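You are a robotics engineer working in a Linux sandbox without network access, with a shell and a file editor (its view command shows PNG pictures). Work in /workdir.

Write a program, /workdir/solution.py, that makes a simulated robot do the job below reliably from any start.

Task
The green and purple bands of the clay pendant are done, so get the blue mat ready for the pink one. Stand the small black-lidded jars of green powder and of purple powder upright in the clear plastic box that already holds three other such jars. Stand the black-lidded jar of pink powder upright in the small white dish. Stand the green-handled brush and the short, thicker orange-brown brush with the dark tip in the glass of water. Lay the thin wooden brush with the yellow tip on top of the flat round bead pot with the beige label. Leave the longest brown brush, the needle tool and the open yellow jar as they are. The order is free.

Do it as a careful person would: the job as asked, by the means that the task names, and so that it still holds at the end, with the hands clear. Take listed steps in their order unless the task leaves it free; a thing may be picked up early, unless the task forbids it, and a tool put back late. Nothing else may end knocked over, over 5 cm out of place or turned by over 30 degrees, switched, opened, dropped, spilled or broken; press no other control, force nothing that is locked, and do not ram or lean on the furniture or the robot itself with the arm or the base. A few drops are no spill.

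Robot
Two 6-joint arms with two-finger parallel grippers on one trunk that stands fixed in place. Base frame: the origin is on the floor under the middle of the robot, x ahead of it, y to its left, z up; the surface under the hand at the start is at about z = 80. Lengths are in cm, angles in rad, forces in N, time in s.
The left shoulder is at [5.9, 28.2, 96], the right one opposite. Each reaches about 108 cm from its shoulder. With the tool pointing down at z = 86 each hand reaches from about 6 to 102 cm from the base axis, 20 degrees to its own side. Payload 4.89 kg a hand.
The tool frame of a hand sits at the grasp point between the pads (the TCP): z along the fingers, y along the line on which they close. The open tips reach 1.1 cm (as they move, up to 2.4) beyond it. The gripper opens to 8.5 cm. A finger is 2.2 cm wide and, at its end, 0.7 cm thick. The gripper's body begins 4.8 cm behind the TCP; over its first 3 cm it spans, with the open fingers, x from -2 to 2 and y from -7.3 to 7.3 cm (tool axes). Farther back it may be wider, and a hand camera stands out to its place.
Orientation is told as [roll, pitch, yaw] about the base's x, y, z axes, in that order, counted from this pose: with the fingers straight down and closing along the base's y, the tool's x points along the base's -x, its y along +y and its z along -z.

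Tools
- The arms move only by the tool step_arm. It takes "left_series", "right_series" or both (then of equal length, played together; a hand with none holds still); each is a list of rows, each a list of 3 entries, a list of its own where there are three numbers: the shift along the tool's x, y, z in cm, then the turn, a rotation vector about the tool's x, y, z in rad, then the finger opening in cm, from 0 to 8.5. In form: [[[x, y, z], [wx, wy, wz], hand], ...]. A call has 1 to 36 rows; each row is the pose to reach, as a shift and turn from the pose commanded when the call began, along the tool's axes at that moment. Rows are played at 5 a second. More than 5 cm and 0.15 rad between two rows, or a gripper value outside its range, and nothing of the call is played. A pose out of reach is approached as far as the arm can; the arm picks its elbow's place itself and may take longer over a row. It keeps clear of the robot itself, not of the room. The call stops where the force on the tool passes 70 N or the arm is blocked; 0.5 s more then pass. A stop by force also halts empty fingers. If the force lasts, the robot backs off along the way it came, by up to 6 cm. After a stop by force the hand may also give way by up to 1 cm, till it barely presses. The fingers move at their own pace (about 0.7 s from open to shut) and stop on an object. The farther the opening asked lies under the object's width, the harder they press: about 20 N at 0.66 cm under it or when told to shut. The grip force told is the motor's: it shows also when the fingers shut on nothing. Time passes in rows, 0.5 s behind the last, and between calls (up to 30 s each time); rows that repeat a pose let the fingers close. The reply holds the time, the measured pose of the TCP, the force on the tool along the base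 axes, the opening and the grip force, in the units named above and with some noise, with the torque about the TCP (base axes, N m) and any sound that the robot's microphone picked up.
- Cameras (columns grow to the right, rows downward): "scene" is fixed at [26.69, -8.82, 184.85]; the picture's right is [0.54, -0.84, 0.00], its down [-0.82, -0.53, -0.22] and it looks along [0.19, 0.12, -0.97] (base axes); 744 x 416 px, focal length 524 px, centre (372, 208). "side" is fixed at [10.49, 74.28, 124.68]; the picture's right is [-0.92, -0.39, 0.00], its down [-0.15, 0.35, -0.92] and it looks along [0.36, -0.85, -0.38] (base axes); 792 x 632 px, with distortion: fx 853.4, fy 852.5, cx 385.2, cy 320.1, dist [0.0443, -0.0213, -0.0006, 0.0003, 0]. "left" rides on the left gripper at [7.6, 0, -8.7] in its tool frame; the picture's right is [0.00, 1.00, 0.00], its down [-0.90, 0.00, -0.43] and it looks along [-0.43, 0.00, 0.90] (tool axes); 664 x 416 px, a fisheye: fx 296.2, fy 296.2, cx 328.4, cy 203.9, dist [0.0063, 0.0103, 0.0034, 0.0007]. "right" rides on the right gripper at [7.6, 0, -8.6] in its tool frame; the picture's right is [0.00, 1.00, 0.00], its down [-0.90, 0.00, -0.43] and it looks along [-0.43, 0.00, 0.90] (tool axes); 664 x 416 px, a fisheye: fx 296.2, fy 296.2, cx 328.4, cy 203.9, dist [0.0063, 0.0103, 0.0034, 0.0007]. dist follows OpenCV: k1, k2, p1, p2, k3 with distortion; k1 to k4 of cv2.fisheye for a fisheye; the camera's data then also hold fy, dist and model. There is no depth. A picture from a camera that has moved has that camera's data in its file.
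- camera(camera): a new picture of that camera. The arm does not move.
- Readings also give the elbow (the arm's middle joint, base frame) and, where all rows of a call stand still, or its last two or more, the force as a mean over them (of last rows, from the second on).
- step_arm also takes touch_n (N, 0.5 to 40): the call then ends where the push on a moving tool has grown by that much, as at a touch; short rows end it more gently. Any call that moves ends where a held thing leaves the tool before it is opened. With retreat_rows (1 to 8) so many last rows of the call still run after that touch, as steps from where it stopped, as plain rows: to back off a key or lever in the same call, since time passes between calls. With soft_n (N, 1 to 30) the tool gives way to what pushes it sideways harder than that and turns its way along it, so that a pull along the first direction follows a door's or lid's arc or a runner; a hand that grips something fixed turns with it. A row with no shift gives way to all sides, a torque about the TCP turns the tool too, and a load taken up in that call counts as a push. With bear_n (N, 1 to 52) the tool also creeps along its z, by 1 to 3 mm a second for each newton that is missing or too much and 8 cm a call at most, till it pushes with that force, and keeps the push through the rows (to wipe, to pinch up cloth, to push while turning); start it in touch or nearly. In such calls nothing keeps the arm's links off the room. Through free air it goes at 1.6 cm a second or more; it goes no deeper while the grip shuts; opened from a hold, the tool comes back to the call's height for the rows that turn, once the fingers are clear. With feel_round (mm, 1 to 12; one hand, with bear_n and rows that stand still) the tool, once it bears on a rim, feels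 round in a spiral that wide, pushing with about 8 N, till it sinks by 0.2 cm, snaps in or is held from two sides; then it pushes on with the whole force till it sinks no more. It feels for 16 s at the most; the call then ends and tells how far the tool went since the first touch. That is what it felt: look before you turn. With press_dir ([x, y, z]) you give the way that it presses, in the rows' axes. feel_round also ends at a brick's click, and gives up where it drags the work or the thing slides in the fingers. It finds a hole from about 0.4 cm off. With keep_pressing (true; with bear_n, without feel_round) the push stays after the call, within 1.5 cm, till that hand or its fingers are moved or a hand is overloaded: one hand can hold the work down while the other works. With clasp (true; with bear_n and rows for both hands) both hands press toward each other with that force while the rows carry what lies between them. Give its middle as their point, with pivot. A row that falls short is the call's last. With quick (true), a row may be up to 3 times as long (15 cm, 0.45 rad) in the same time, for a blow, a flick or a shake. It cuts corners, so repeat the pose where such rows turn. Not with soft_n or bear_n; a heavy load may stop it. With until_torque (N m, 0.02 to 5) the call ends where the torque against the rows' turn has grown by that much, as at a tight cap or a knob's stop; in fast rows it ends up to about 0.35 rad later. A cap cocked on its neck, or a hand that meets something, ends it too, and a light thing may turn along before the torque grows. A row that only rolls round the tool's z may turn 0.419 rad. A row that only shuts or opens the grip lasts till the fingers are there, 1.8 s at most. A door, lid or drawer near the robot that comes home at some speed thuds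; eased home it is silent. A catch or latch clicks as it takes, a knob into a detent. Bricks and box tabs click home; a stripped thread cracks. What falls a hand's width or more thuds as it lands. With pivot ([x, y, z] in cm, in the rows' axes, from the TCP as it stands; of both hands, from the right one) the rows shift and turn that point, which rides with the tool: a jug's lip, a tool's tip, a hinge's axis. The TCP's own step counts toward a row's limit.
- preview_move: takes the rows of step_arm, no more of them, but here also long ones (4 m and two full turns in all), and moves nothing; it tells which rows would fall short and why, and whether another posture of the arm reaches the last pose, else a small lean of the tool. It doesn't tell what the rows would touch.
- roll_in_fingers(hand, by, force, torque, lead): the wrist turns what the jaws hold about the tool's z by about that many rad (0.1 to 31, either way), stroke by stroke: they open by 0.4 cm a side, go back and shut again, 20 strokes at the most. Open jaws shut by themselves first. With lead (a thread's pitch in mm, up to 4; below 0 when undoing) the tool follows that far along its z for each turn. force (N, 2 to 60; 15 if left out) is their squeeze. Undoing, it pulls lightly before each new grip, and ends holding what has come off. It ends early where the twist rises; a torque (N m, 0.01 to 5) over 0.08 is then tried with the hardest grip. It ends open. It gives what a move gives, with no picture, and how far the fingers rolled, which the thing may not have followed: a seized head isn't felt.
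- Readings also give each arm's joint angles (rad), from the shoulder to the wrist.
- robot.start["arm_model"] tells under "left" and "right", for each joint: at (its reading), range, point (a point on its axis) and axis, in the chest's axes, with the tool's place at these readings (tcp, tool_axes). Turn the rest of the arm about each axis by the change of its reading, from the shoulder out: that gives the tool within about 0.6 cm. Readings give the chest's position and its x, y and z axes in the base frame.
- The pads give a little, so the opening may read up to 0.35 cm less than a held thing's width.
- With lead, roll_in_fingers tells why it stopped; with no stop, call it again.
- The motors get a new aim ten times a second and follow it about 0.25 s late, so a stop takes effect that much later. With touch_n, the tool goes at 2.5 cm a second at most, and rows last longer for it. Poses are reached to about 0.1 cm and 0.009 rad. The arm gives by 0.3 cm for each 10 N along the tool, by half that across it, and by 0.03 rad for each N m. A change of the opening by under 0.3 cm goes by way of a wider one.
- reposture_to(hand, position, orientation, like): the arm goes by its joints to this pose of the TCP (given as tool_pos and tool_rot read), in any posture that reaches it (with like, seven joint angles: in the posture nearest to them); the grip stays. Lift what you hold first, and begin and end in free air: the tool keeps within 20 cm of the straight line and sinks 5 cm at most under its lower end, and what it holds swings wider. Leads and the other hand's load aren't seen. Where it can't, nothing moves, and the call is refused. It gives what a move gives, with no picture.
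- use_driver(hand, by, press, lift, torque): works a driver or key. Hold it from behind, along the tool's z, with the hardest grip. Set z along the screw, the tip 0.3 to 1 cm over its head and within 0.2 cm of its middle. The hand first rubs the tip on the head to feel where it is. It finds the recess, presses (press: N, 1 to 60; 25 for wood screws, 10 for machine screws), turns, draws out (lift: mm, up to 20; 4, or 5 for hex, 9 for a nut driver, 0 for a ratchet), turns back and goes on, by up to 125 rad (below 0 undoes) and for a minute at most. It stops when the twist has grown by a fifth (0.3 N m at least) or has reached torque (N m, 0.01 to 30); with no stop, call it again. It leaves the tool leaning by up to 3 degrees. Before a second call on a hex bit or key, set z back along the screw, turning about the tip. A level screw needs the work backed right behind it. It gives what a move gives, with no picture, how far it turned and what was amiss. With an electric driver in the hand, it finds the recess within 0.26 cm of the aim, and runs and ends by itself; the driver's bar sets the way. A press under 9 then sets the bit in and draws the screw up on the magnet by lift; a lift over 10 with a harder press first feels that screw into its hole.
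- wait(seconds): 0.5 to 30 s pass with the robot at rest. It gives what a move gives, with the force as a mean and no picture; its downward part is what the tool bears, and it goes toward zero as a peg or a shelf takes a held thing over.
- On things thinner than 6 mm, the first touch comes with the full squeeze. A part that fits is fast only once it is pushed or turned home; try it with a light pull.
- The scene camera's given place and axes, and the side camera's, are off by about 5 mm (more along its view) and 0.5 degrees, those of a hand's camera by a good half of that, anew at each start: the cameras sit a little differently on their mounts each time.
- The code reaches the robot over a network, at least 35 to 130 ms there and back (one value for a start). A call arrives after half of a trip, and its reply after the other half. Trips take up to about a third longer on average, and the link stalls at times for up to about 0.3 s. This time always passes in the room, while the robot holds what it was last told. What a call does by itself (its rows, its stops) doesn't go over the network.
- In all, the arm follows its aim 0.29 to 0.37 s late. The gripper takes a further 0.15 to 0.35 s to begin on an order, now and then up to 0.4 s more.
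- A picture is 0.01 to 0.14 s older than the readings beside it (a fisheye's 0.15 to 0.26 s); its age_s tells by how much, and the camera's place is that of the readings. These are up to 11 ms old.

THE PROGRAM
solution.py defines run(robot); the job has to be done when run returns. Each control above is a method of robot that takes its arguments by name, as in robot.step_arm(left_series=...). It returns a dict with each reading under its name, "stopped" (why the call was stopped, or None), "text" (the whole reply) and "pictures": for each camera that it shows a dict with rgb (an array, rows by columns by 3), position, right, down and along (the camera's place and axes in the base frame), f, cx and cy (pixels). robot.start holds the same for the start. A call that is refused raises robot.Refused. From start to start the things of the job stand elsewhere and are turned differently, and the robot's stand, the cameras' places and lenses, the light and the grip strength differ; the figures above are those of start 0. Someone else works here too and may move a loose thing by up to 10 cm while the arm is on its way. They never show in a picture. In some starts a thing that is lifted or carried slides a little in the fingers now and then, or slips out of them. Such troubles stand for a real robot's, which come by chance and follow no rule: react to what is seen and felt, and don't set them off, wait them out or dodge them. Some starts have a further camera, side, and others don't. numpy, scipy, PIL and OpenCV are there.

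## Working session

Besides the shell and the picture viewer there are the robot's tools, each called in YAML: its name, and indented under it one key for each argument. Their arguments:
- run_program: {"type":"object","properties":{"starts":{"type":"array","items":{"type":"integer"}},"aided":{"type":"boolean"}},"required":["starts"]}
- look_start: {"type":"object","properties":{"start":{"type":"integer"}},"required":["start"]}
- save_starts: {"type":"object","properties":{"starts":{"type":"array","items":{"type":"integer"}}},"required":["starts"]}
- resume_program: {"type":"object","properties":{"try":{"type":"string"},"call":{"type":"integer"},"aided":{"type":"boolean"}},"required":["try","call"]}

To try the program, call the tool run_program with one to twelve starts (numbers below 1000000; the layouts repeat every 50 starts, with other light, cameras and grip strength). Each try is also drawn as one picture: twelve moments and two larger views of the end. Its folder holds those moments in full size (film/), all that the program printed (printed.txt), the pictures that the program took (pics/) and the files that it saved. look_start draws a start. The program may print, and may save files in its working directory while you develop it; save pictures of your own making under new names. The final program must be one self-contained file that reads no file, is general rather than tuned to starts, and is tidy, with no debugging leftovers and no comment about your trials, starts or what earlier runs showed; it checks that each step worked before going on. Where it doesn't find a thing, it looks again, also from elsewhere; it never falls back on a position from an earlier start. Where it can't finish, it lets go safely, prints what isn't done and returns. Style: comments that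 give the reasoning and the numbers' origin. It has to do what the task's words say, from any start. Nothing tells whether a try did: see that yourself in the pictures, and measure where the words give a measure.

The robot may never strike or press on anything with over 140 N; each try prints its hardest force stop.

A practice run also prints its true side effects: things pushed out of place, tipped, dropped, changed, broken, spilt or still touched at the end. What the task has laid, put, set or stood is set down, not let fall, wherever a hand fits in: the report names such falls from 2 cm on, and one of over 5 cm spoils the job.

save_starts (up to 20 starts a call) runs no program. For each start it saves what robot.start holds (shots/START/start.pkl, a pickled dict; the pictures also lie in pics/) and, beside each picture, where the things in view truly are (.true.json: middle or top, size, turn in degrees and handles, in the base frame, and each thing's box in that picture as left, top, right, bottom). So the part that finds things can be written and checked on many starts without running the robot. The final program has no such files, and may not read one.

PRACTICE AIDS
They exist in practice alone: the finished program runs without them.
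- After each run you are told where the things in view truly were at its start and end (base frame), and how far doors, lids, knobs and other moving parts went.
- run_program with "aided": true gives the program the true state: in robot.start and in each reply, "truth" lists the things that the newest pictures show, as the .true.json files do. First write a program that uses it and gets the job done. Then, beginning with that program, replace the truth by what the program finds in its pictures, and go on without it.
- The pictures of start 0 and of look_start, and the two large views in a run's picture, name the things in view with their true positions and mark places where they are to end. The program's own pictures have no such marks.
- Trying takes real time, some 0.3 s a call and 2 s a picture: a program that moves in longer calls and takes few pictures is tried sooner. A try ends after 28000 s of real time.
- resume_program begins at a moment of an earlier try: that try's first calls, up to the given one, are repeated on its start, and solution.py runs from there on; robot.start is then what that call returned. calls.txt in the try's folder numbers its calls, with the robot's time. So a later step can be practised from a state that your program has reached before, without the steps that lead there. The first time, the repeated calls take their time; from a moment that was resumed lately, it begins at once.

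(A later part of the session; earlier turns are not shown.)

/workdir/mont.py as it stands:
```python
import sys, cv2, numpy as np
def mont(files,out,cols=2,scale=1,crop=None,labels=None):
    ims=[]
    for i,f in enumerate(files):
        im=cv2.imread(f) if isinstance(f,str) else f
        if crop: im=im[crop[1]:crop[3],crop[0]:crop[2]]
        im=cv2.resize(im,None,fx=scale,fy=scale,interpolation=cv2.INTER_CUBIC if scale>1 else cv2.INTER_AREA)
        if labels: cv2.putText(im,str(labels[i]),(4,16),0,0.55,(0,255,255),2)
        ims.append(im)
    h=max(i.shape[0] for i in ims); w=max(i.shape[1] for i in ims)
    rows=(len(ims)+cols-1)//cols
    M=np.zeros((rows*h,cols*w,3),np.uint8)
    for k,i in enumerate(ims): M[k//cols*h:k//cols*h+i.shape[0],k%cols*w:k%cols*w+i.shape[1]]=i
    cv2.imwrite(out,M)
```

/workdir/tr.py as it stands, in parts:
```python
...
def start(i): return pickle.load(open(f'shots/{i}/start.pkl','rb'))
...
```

View /workdir/v/a.png

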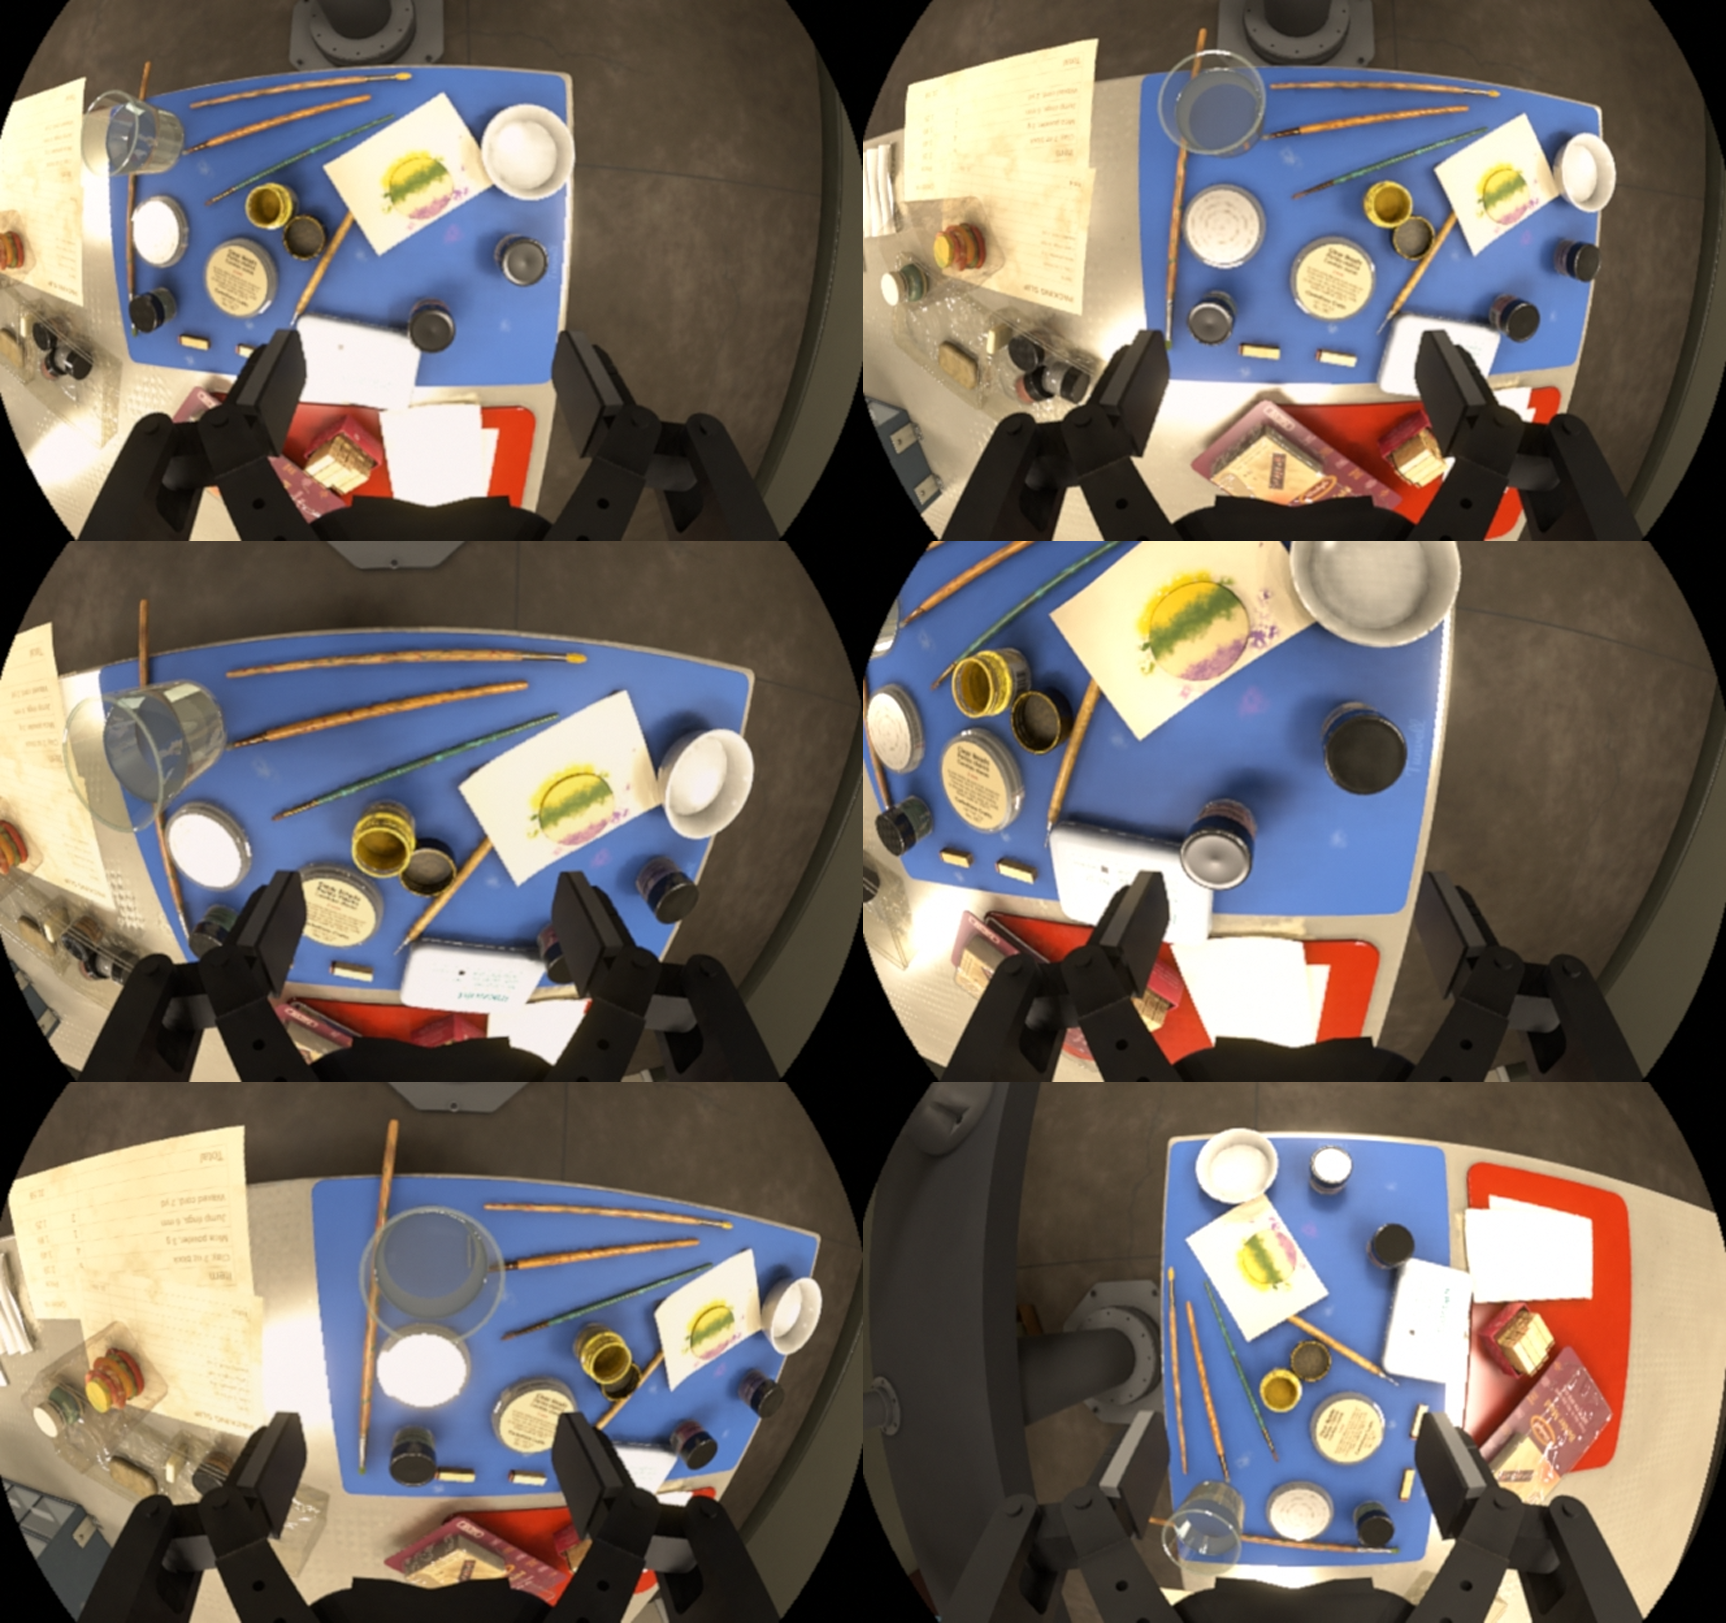

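View /workdir/v/b.png

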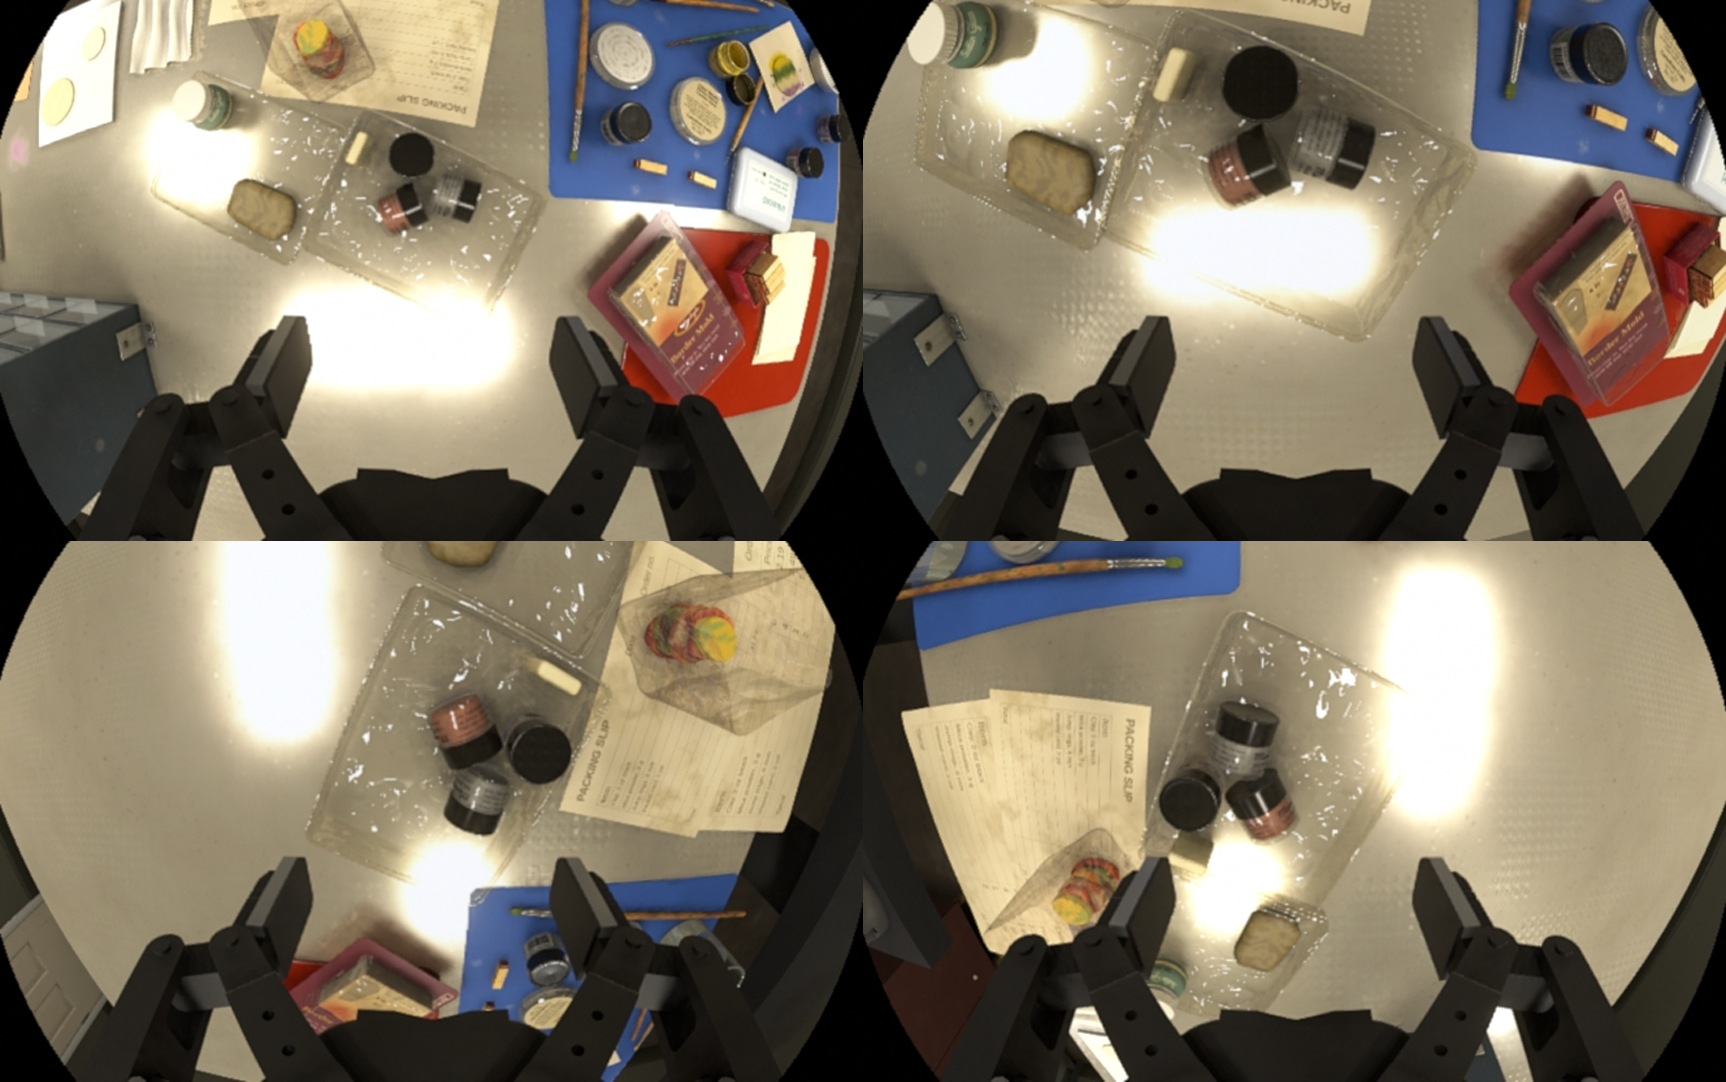

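```bash
cd /workdir; cat > solution.py <<'E'
import numpy as np, pickle, time
from scipy.spatial.transform import Rotation as Rot, Slerp
R0=np.diag([-1.,1,-1])
def ori(yaw=0,pitch=0):
    return Rot.from_euler('yz',[pitch,yaw],degrees=True).as_matrix()@R0
class Hand:
    def __init__(s,robot,h):
        s.r=robot; s.h=h; s.last=robot.start; s.w=8.5; s.p,s.R=s.pose()
    def pose(s): return np.array(s.last[s.h+'_tool_pos']),Rot.from_euler('xyz',s.last[s.h+'_tool_rot']).as_matrix()@R0
    def go(s,p=None,R=None,w=None,step=3.5,hold=1,**kw):
        if w is not None: s.w=w
        p=s.p if p is None else np.array(p,float); R=s.R if R is None else R
        rv=Rot.from_matrix(s.R.T@R).as_rotvec()
        n=int(max(1,np.ceil(np.linalg.norm(p-s.p)/step*1.3),np.ceil(np.linalg.norm(rv)/0.14*1.3)))
        t=np.arange(1,n+1)/n; t=t-0.29*np.sin(2*np.pi*t)/(2*np.pi)
        rows=[[(s.R.T@(p-s.p)*k).tolist(),(rv*k).tolist(),s.w] for k in t]
        rows+=[rows[-1]]*hold
        s.last=s.r.step_arm(**{s.h+'_series':rows},**kw)
        m,Rm=s.pose()
        print(s.h,'t',s.last['t'],'cmd',np.round(p,2),'err',np.round(m-p,2),np.round(Rot.from_matrix(R.T@Rm).as_rotvec(),3),'w',s.last[s.h+'_width'],s.last[s.h+'_grasp_force'],'F',s.last[s.h+'_force'],s.last['stopped'])
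        if s.last['stopped']: print(s.last['text'][:400]); s.p,s.R=m,Rm
        else: s.p,s.R=p,R
T={}
def look(robot,c):
    r=robot.camera(camera=c)
    for t in r['truth']: T[t['name']]=t
    return r
def P(n): t=T[n]; return np.array(t.get('centre',t.get('top')))
def d(a): return np.array([np.cos(np.radians(a)),np.sin(np.radians(a)),0])
def at(p,z): return np.array([p[0],p[1],z])
def run(robot):
    for t in robot.start['truth']: T[t['name']]=t
    L=Hand(robot,'left'); H=Hand(robot,'right')
    b=P('bead pot')*[1,1,0]-[57.2,1.6,0]
    L.go(b+[50,52,110],ori())
    bx=P('clear pigment box'); e1=d(-116); e2=d(-26)
    for n,goal,y1,y2 in [('green mica jar',bx-0.7*e1+3.3*e2,0,-26),('purple mica jar',bx-5.2*e1+0.8*e2,0,64),('pink mica jar',P('mixing dish'),-60,0)]:
        p=P(n)
        H.go(at(p,96),ori(y1),w=5.5); look(robot,'right')
        H.go(at(p,84.55),hold=2); look(robot,'right')
        H.go(w=2.5,hold=2)
        H.go(at(p,94)); look(robot,'right')
        H.go(at(goal,94),ori(y2)); look(robot,'right')
        H.go(at(goal,goal[2]+5.3),hold=2)
        H.go(at(goal,goal[2]+4.0),step=0.3,touch_n=3)
        H.go(w=4.4,hold=2)
        H.go(at(goal,95)); look(robot,'right'); print(T[n]); look(robot,'side')
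    g=P('water cup')
    for n,h,off in [('thin paint brush',-60,0.5),('short paint brush',-110,-0.5)]:
        p=P(n); u=d(T[n]['yaw']); ln=T[n]['size'][0]; q=p+u*(ln/2-12.5)
        H.go(at(q,96),ori(T[n]['yaw']),w=2.0); look(robot,'right')
        H.go(at(q,83.3),hold=2); look(robot,'right')
        H.go(at(q,82.0),step=0.3,touch_n=3)
        H.go(H.p+[0,0,0.1])
        H.go(w=0,hold=2); z=H.p[2]-80.4
        H.go(at(q,96)); look(robot,'right')
        R=ori(h,65); tipoff=R@[-12.5,0,z]
        tip=g+1.2*d(h)+off*d(h+90)
        H.go(at(q,103))
        H.go(at(tip,90)-tipoff,R); look(robot,'right'); look(robot,'side'); print(T[n])
        H.go(at(tip,81.4)-tipoff,step=2,hold=2)
        H.go(at(tip,80.3)-tipoff,step=0.3,touch_n=2); look(robot,'right'); look(robot,'side'); print(T[n])
        H.go(w=2.5,hold=3); look(robot,'side'); print(T[n])
        H.go(H.p-R[:,2]*8); H.go(at(H.p,104),ori(h)); look(robot,'side'); print(T[n])
    n='round paint brush'; p=P(n); goal=P('bead pot')
    H.go(at(p,102),ori(T[n]['yaw']-180),w=2.0); look(robot,'right')
    H.go(at(p,83.3),hold=2)
    H.go(at(p,82.0),step=0.3,touch_n=3)
    H.go(H.p+[0,0,0.1])
    H.go(w=0,hold=2)
    H.go(at(p,102)); look(robot,'right')
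    H.go(at(goal,102),ori(20)); look(robot,'right')
    H.go(at(goal,84.6),hold=2)
    H.go(at(goal,83),step=0.3,touch_n=2)
    H.go(w=2,hold=3)
    H.go(at(goal,100)); look(robot,'right'); look(robot,'side'); print(T[n])
    robot.wait(seconds=5)
E
```

```text
(no output)
```

run_program:
  starts: [0]
  aided: true

```text
start 0: the program ran to its end; ended at 151 s after 107 calls; force stops 0; side effects: none; picture: runs/004_start0/film.png
truly, at the start (base frame, cm): green mica jar middle [60.0, -8.0, 81.8], turned 35.0 degrees; clear pigment box top [68.9, -25.6, 80.1], turned -116.0 degrees; purple mica jar middle [55.3, 24.9, 81.8], turned 92.0 degrees; pink mica jar middle [60.5, 18.1, 81.8], turned 28.0 degrees; mixing dish top [47.1, 25.3, 80.5], turned 11.0 degrees; thin paint brush middle [47.4, 6.7, 80.4], turned -69.0 degrees; water cup top [44.5, -6.9, 80.6], turned -90.0 degrees; round paint brush middle [41.2, 6.5, 80.4], turned 92.0 degrees; bead pot middle [57.2, 1.6, 80.7], turned 67.0 degrees; short paint brush middle [44.2, 4.5, 80.4], turned -79.0 degrees; gold mica jar lid middle [63.8, -26.5, 83.0], turned -13.0 degrees; silver mica jar lid middle [67.3, -22.1, 81.9], turned 163.0 degrees; silver mica jar middle [66.9, -23.3, 81.9], turned 163.0 degrees; purple mica jar lid middle [55.3, 24.9, 83.0], turned 92.0 degrees; copper mica jar lid middle [67.7, -26.5, 81.9], turned -155.0 degrees; gold mica jar middle [63.8, -26.5, 81.8], turned -13.0 degrees
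truly, at the end (base frame, cm): green mica jar middle [72.3, -26.5, 81.8], turned 9.0 degrees; clear pigment box top [68.9, -25.6, 80.1], turned -116.0 degrees; purple mica jar middle [71.8, -21.6, 81.8], turned 156.0 degrees; pink mica jar middle [46.9, 25.4, 82.2], turned 88.0 degrees; mixing dish top [47.1, 25.3, 80.5], turned 11.0 degrees; thin paint brush middle [47.4, 7.3, 80.4], turned -70.0 degrees; water cup top [44.4, -6.9, 80.6], turned -89.0 degrees; round paint brush middle [57.1, 1.6, 81.8], turned -160.0 degrees; bead pot middle [57.2, 1.6, 80.7], turned 67.0 degrees; short paint brush middle [45.3, -4.2, 87.8], turned -111.0 degrees; bead pot lid middle [57.2, 1.6, 81.2], turned 67.0 degrees; yellow mica jar middle [51.1, 5.5, 81.8], turned 161.0 degrees; letter stamp middle [64.1, 2.1, 80.5], turned 168.0 degrees; yellow mica jar lid middle [53.7, 8.0, 80.8], turned -90.0 degrees; needle tool middle [56.8, 8.8, 80.5], turned -32.0 degrees; silicone mat middle [53.5, 7.3, 80.1], turned -90.0 degrees
 102. ] err [-0.12 -0.18  0.18] [-0.002 -0.002  0.005] w 2.01 0.1 F [-0.9, 0.4, -0.2] None
right t 125.6 cmd [41.2  6.5 83.3] err [-0.05 -0.02  0.11] [-0.002 -0.002  0.007] w 2.01 0.0 F [0.0, 0.1, 0.8] None
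right t 127.4 cmd [41.2  6.5 82. ] err [ 0.13 -0.03  0.51] [-0.002 -0.002  0.007] w 2.01 0.0 F [-0.3, -0.1, 0.8] stopped in row 6 (right hand): the force on the tool changed by as much as was asked; the commanded pose now lies on the row's line, as far along as the tool got
t: 127.4
left_tool_pos: [49.9, 51.89, 109.96]
left_tool_rot: [0.0, 0.0, 0.0]
left_force: [0.7, 0.0, 0.7]
left_moment: [0.02, 0.0, -0.01]
left_width: 8.5
left_grasp_force: 0.0
left_joint angles: [-0.524, -0.143, 0.0, 1.813, 1.67, 1.571, -0.524]
left_elbow: [1.05, 38.62, 137.97]
right_tool_pos: [41.33, 6.47, 82.51]
right_tool_rot: [0.002, -0.002, -1.543]
right_force: [-0.3, -0.1, 0.8]
right_moment: 
right t 128.5 cmd [41.33  6.47 82.61] err [ 0.   -0.02  0.01] [0. 0. 0.] w 2.01 0.0 F [0.7, 0.5, 0.8] None
right t 130.2 cmd [41.33  6.47 82.61] err [-0.07  0.07  0.02] [0. 0. 0.] w 0.49 18.1 F [0.6, 1.1, 0.0] None
right t 132.7 cmd [ 41.2   6.5 102. ] err [ 0.01 -0.21  0.01] [0. 0. 0.] w 0.49 17.5 F [0.8, 0.3, -0.1] None
right t 137.3 cmd [ 57.2   1.6 102. ] err [-0.11 -0.14  0.  ] [-0.003  0.007 -0.003] w 0.49 17.9 F [0.4, 0.9, -0.6] None
right t 139.9 cmd [57.2  1.6 84.6] err [-0.2  -0.13 -0.06] [-0.003  0.007 -0.003] w 0.49 17.9 F [-0.1, 0.3, -0.4] None
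right t 141.5 cmd [57.2  1.6 83. ] err [-0.08  0.05  1.03] [-0.004  0.006 -0.004] w 0.49 18.1 F [0.1, 0.3, 0.7] stopped in row 5 (right hand): the force on the tool changed by as much as was asked; the commanded pose now lies on the row's line, as far along as the tool got
t: 141.5
left_tool_pos: [49.89, 51.9, 109.96]
left_tool_rot: [0.0, 0.0, 0.0]
left_force: [0.7, -0.2, -1.0]
left_moment: [0.03, -0.04, 0.01]
left_width: 8.5
left_grasp_force: 0.0
left_joint angles: [-0.524, -0.143, 0.0, 1.813, 1.67, 1.571, -0.525]
left_elbow: [1.05, 38.62, 137.97]
right_tool_pos: [57.12, 1.65, 84.03]
right_tool_rot: [0.004, 0.006, 0.353]
right_force: [0.1, 0.3, 0.7]
right_moment: [
right t 143.4 cmd [57.12  1.65 84.03] err [-0.01  0.    0.  ] [-0.     0.001  0.   ] w 2.0 0.0 F [-0.1, 0.0, -0.6] None
right t 145.5 cmd [ 57.2   1.6 100. ] err [-0.13  0.08 -0.05] [-0.    -0.001  0.001] w 2.0 0.1 F [0.5, 0.3, -0.8] None
{'name': 'round paint brush', 'centre': [57.1, 1.6, 81.8], 'size': [20.0, 0.6, 0.6], 'yaw': -160.0, 'tilt': 0, 'foot_top_z': [81.5, 82.2]}
```

```bash
cd /workdir; grep -v -E '^(left_|right_|t: )' runs/004_start0/printed.txt | cut -c1-190 | sed -n '1,12p;28,66p'
```

```text
left t 2.8 cmd [ 50.  52. 110.] err [-0.11 -0.1  -0.04] [0. 0. 0.] w 8.5 0.0 F [0.1, -0.6, 0.1] None
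right t 5.3 cmd [60. -8. 96.] err [ 0.01 -0.15  0.15] [-0.001  0.     0.   ] w 5.52 0.1 F [-0.1, 0.9, -0.7] None
right t 7.5 cmd [60.   -8.   84.55] err [-0.1   0.05  0.18] [-0.001  0.     0.   ] w 5.52 0.0 F [0.5, 0.0, 0.2] None
right t 9.3 cmd [60.   -8.   84.55] err [-0.1   0.05  0.19] [-0.001  0.     0.   ] w 3.61 19.2 F [0.7, 0.6, -0.4] None
right t 11.0 cmd [60. -8. 94.] err [ 0.21  0.19 -0.05] [-0.001  0.     0.   ] w 3.61 19.0 F [-1.0, 0.2, -0.4] None
right t 13.8 cmd [ 72.17 -26.42  94.  ] err [0.04 0.08 0.1 ] [ 0.002 -0.    -0.002] w 3.61 19.2 F [1.0, 0.1, -0.1] None
right t 15.8 cmd [ 72.17 -26.42  85.4 ] err [-0.11 -0.12  0.05] [ 0.002 -0.    -0.002] w 3.61 19.4 F [0.6, 0.6, -0.8] None
right t 17.4 cmd [ 72.17 -26.42  84.1 ] err [-0.01 -0.04  0.66] [ 0.002 -0.    -0.002] w 3.61 19.4 F [-0.5, 0.1, 1.2] stopped in row 5 (right hand): the force on the tool changed by as much 
right t 18.9 cmd [ 72.16 -26.46  84.76] err [0.07 0.03 0.01] [0. 0. 0.] w 4.39 0.2 F [0.2, -0.2, 0.2] None
right t 20.7 cmd [ 72.17 -26.42  95.  ] err [0.2  0.08 0.08] [-0.002 -0.    -0.   ] w 4.39 0.1 F [0.1, 0.1, -0.4] None
{'name': 'green mica jar', 'centre': [72.3, -26.5, 81.8], 'size': [3.5, 3.5, 3.3], 'yaw': 9.0, 'tilt': 0, 'foot_top_z': [80.1, 83.5]}
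right t 25.9 cmd [55.3 24.9 96. ] err [0.11 0.07 0.13] [0.002 0.003 0.002] w 5.51 0.1 F [-0.6, -0.2, 0.2] None
right t 61.4 cmd [47.1 25.3 84.5] err [-0.16  0.09  0.72] [-0.003  0.005  0.002] w 3.59 20.1 F [0.3, 0.4, 1.4] stopped in row 6 (right hand): the force on the tool changed by as much as was 
right t 63.3 cmd [46.94 25.39 85.22] err [ 0.   -0.01  0.01] [-0.001  0.    -0.009] w 4.4 0.1 F [-0.5, -0.4, 0.0] None
right t 65.0 cmd [47.1 25.3 95. ] err [ 0.07 -0.16 -0.15] [-0.001  0.    -0.009] w 4.4 0.0 F [0.0, -0.7, 0.0] None
{'name': 'pink mica jar', 'centre': [46.9, 25.4, 82.2], 'size': [3.5, 3.5, 3.3], 'yaw': 88.0, 'tilt': 0, 'foot_top_z': [80.5, 83.8]}
right t 68.5 cmd [46.2   9.83 96.  ] err [ 0.13 -0.19  0.08] [-0.002  0.    -0.005] w 2.02 0.1 F [-0.3, 1.2, -0.4] None
right t 70.7 cmd [46.2   9.83 83.3 ] err [ 0.15 -0.14 -0.1 ] [-0.002  0.    -0.005] w 2.02 0.0 F [0.7, -0.5, 0.1] None
right t 72.5 cmd [46.2   9.83 82.  ] err [ 0.16 -0.15  0.61] [-0.002  0.    -0.005] w 2.02 0.1 F [0.0, 0.6, 1.0] stopped in row 5 (right hand): the force on the tool changed by as much as wa
right t 73.6 cmd [46.36  9.68 82.71] err [-0.08 -0.03 -0.08] [0. 0. 0.] w 2.05 0.0 F [0.4, 0.4, 0.3] None
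right t 75.5 cmd [46.36  9.68 82.71] err [-0.08 -0.03 -0.08] [0. 0. 0.] w 0.41 17.3 F [0.2, 0.8, 0.1] None
right t 77.7 cmd [46.2   9.83 96.  ] err [-0.16 -0.11 -0.24] [0. 0. 0.] w 0.02 15.6 F [0.2, -0.8, -0.9] stopped in row 6 (right hand): the held thing left the tool; the commanded pose is now
right t 79.3 cmd [ 46.2    9.83 103.  ] err [ 0.27 -0.04 -0.16] [0. 0. 0.] w 0.02 14.7 F [0.0, 0.3, 0.7] None
right t 82.4 cmd [ 43.94  -4.93 102.31] err [ 0.16 -0.06  0.09] [ 0.001 -0.001  0.002] w 0.02 14.9 F [-0.3, 1.2, -0.6] None
{'name': 'thin paint brush', 'centre': [47.4, 7.3, 80.4], 'size': [18.3, 0.5, 0.5], 'yaw': -70.0, 'tilt': 0, 'foot_top_z': [80.1, 80.7]}
right t 84.9 cmd [43.94 -4.93 93.71] err [ 0.19 -0.13  0.05] [ 0.001 -0.002  0.003] w 0.02 15.6 F [1.7, 0.2, -0.6] None
right t 86.8 cmd [43.94 -4.93 92.61] err [-0.02 -0.03 -0.06] [ 0.001 -0.002  0.003] w 0.02 14.6 F [-0.5, -0.8, 0.4] None
{'name': 'thin paint brush', 'centre': [47.4, 7.3, 80.4], 'size': [18.3, 0.5, 0.5], 'yaw': -70.0, 'tilt': 0, 'foot_top_z': [80.1, 80.7]}
right t 88.9 cmd [43.94 -4.93 92.61] err [-0.02 -0.03 -0.06] [ 0.001 -0.002  0.003] w 2.5 0.0 F [-0.5, 0.5, 0.1] None
{'name': 'thin paint brush', 'centre': [47.4, 7.3, 80.4], 'size': [18.3, 0.5, 0.5], 'yaw': -70.0, 'tilt': 0, 'foot_top_z': [80.1, 80.7]}
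right t 90.5 cmd [ 47.56 -11.21  95.99] err [ 0.1   0.18 -0.15] [ 0.001 -0.002  0.003] w 2.5 0.1 F [-0.5, 0.1, 0.1] None
right t 93.6 cmd [ 47.56 -11.21 104.  ] err [-0.01 -0.    0.01] [-0.002  0.    -0.002] w 2.5 0.0 F [-0.1, 0.0, 0.2] None
{'name': 'thin paint brush', 'centre': [47.4, 7.3, 80.4], 'size': [18.3, 0.5, 0.5], 'yaw': -70.0, 'tilt': 0, 'foot_top_z': [80.1, 80.7]}
right t 96.2 cmd [43.51  8.03 96.  ] err [-0.02 -0.16 -0.11] [-0.002  0.003 -0.003] w 1.99 0.0 F [-0.1, 0.3, 1.5] None
right t 98.4 cmd [43.51  8.03 83.3 ] err [-0.09 -0.24  0.06] [-0.003  0.003 -0.003] w 1.99 0.0 F [0.1, 0.3, -0.4] None
right t 100.2 cmd [43.51  8.03 82.  ] err [-0.   -0.07  0.52] [-0.002  0.002 -0.003] w 1.99 0.5 F [-1.0, -0.5, 1.6] stopped in row 6 (right hand): the force on the tool changed by as much as
right t 101.3 cmd [43.51  7.96 82.62] err [ 0.    0.04 -0.08] [-0.     0.001  0.   ] w 1.99 0.0 F [-0.4, -0.6, 0.7] None
right t 103.0 cmd [43.51  7.96 82.62] err [-0.02  0.04 -0.05] [-0.     0.001  0.   ] w 0.54 18.8 F [0.2, -0.2, -0.7] None
right t 105.0 cmd [43.51  8.03 96.  ] err [-0.07 -0.04 -0.08] [-0.     0.001  0.   ] w 0.54 18.3 F [-0.5, -0.7, 0.1] None
right t 106.6 cmd [ 43.51   8.03 103.  ] err [-0.18  0.18  0.04] [-0.     0.001  0.   ] w 0.54 18.4 F [-0.2, 0.4, -0.4] None
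right t 109.9 cmd [ 44.74  -4.78 102.27] err [0.05 0.13 0.05] [ 0.001 -0.    -0.002] w 0.54 18.2 F [0.1, -0.4, 0.3] None
{'name': 'short paint brush', 'centre': [45.1, -3.8, 98.0], 'size': [17.8, 0.7, 0.7], 'yaw': -109.0, 'tilt': 74, 'foot_top_z': [89.4, 106.7]}
right t 112.4 cmd [44.74 -4.78 93.67] err [-0.07  0.2   0.02] [ 0.    -0.001 -0.002] w 0.54 18.3 F [0.2, -0.3, 0.4] None
right t 113.6 cmd [44.74 -4.78 92.57] err [-0.03  0.15  0.91] [ 0.001 -0.    -0.002] w 0.54 18.2 F [-0.1, 0.0, -0.4] stopped in row 3 (right hand): the force on the tool changed by as much a
{'name': 'short paint brush', 'centre': [45.0, -3.8, 89.2], 'size': [17.8, 0.7, 0.7], 'yaw': -109.0, 'tilt': 73, 'foot_top_z': [80.5, 97.8]}
right t 115.9 cmd [44.71 -4.63 93.48] err [-0.01 -0.01  0.  ] [ 0.    -0.001 -0.   ] w 2.48 0.1 F [0.6, -0.5, 0.6] None
{'name': 'short paint brush', 'centre': [45.3, -4.2, 87.8], 'size': [17.8, 0.7, 0.7], 'yaw': -111.0, 'tilt': 53, 'foot_top_z': [80.5, 95.1]}
right t 117.5 cmd [ 42.23 -11.44  96.86] err [-0.16  0.   -0.07] [-0.001  0.     0.   ] w 2.48 0.0 F [-0.2, 0.1, 0.5] None
right t 120.6 cmd [ 42.23 -11.44 104.  ] err [ 0.05 -0.12  0.01] [-0.003 -0.003  0.004] w 2.48 0.0 F [0.3, 0.2, -0.9] None
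{'name': 'short paint brush', 'centre': [45.3, -4.2, 87.8], 'size': [17.8, 0.7, 0.7], 'yaw': -111.0, 'tilt': 53, 'foot_top_z': [80.5, 95.1]}
right t 123.0 cmd [ 41.2   6.5 102. ] err [-0.12 -0.18  0.18] [-0.002 -0.002  0.005] w 2.01 0.1 F [-0.9, 0.4, -0.2] None
```

View /workdir/runs/004_start0/film.png

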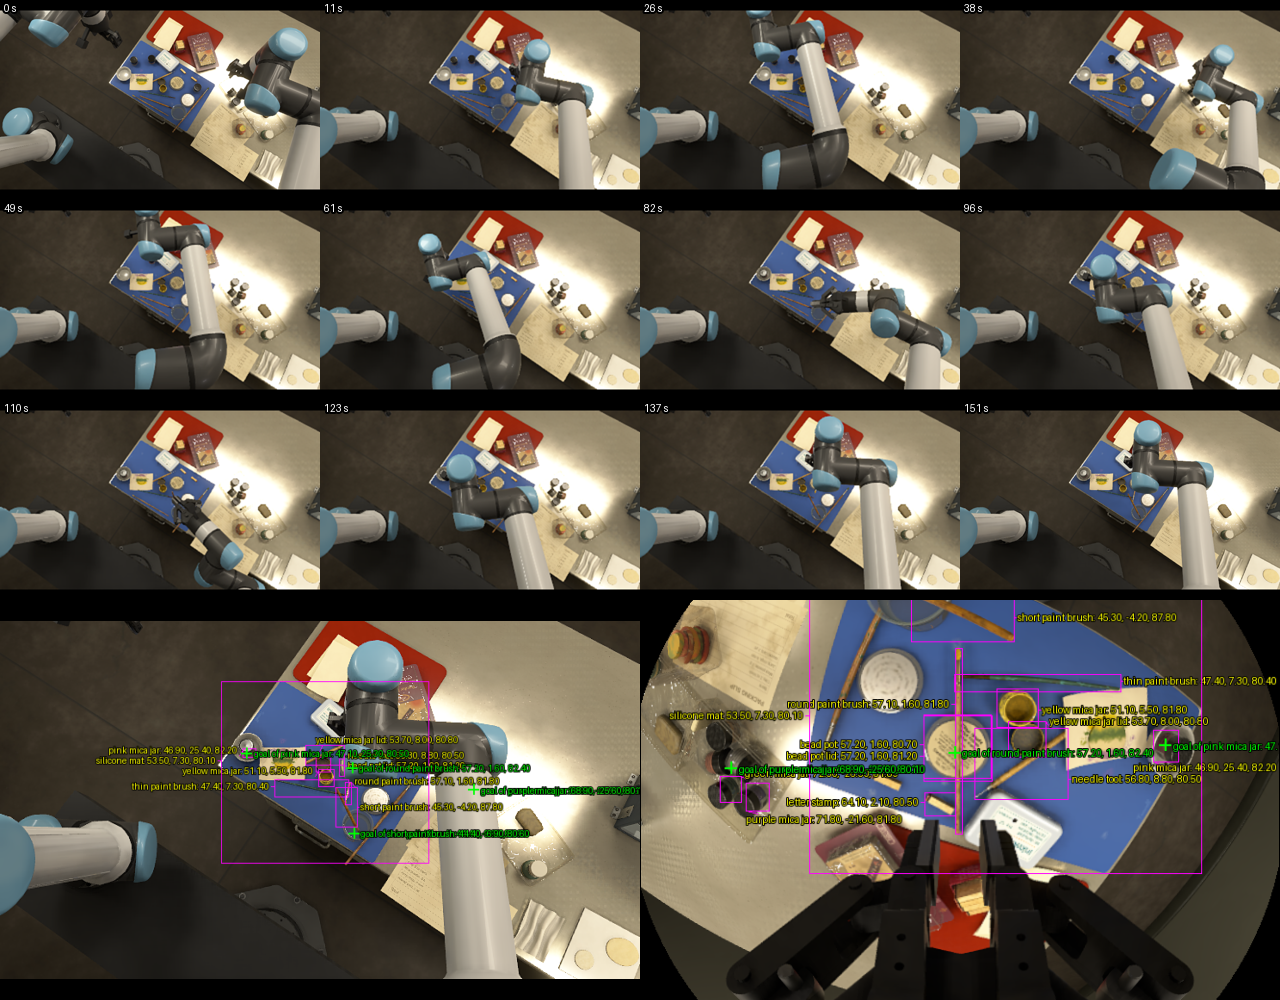

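```bash
cd /workdir; python3 -c "
from mont import *
import glob
f=sorted(glob.glob('runs/004_start0/pics/*right.png')); f=[x for x in f if '000_' not in x]
print(len(f),[x[-13:-10] for x in f])
mont([f[i] for i in (1,2,3,15,16,17,20,21,22,23,24,26)],'v/a.png',3,0.85,labels=(1,2,3,15,16,17,20,21,22,23,24,26))
f=sorted(glob.glob('runs/004_start0/pics/*side.png')); print(len(f))
mont(f[-5:],'v/b.png',3,1,(150,100,650,600))"
```

```text
29 ['004', '006', '010', '012', '018', '022', '024', '028', '030', '037', '041', '043', '047', '049', '055', '059', '061', '067', '071', '075', '085', '087', '093', '097', '101', '111', '118', '121', '127']
13
```

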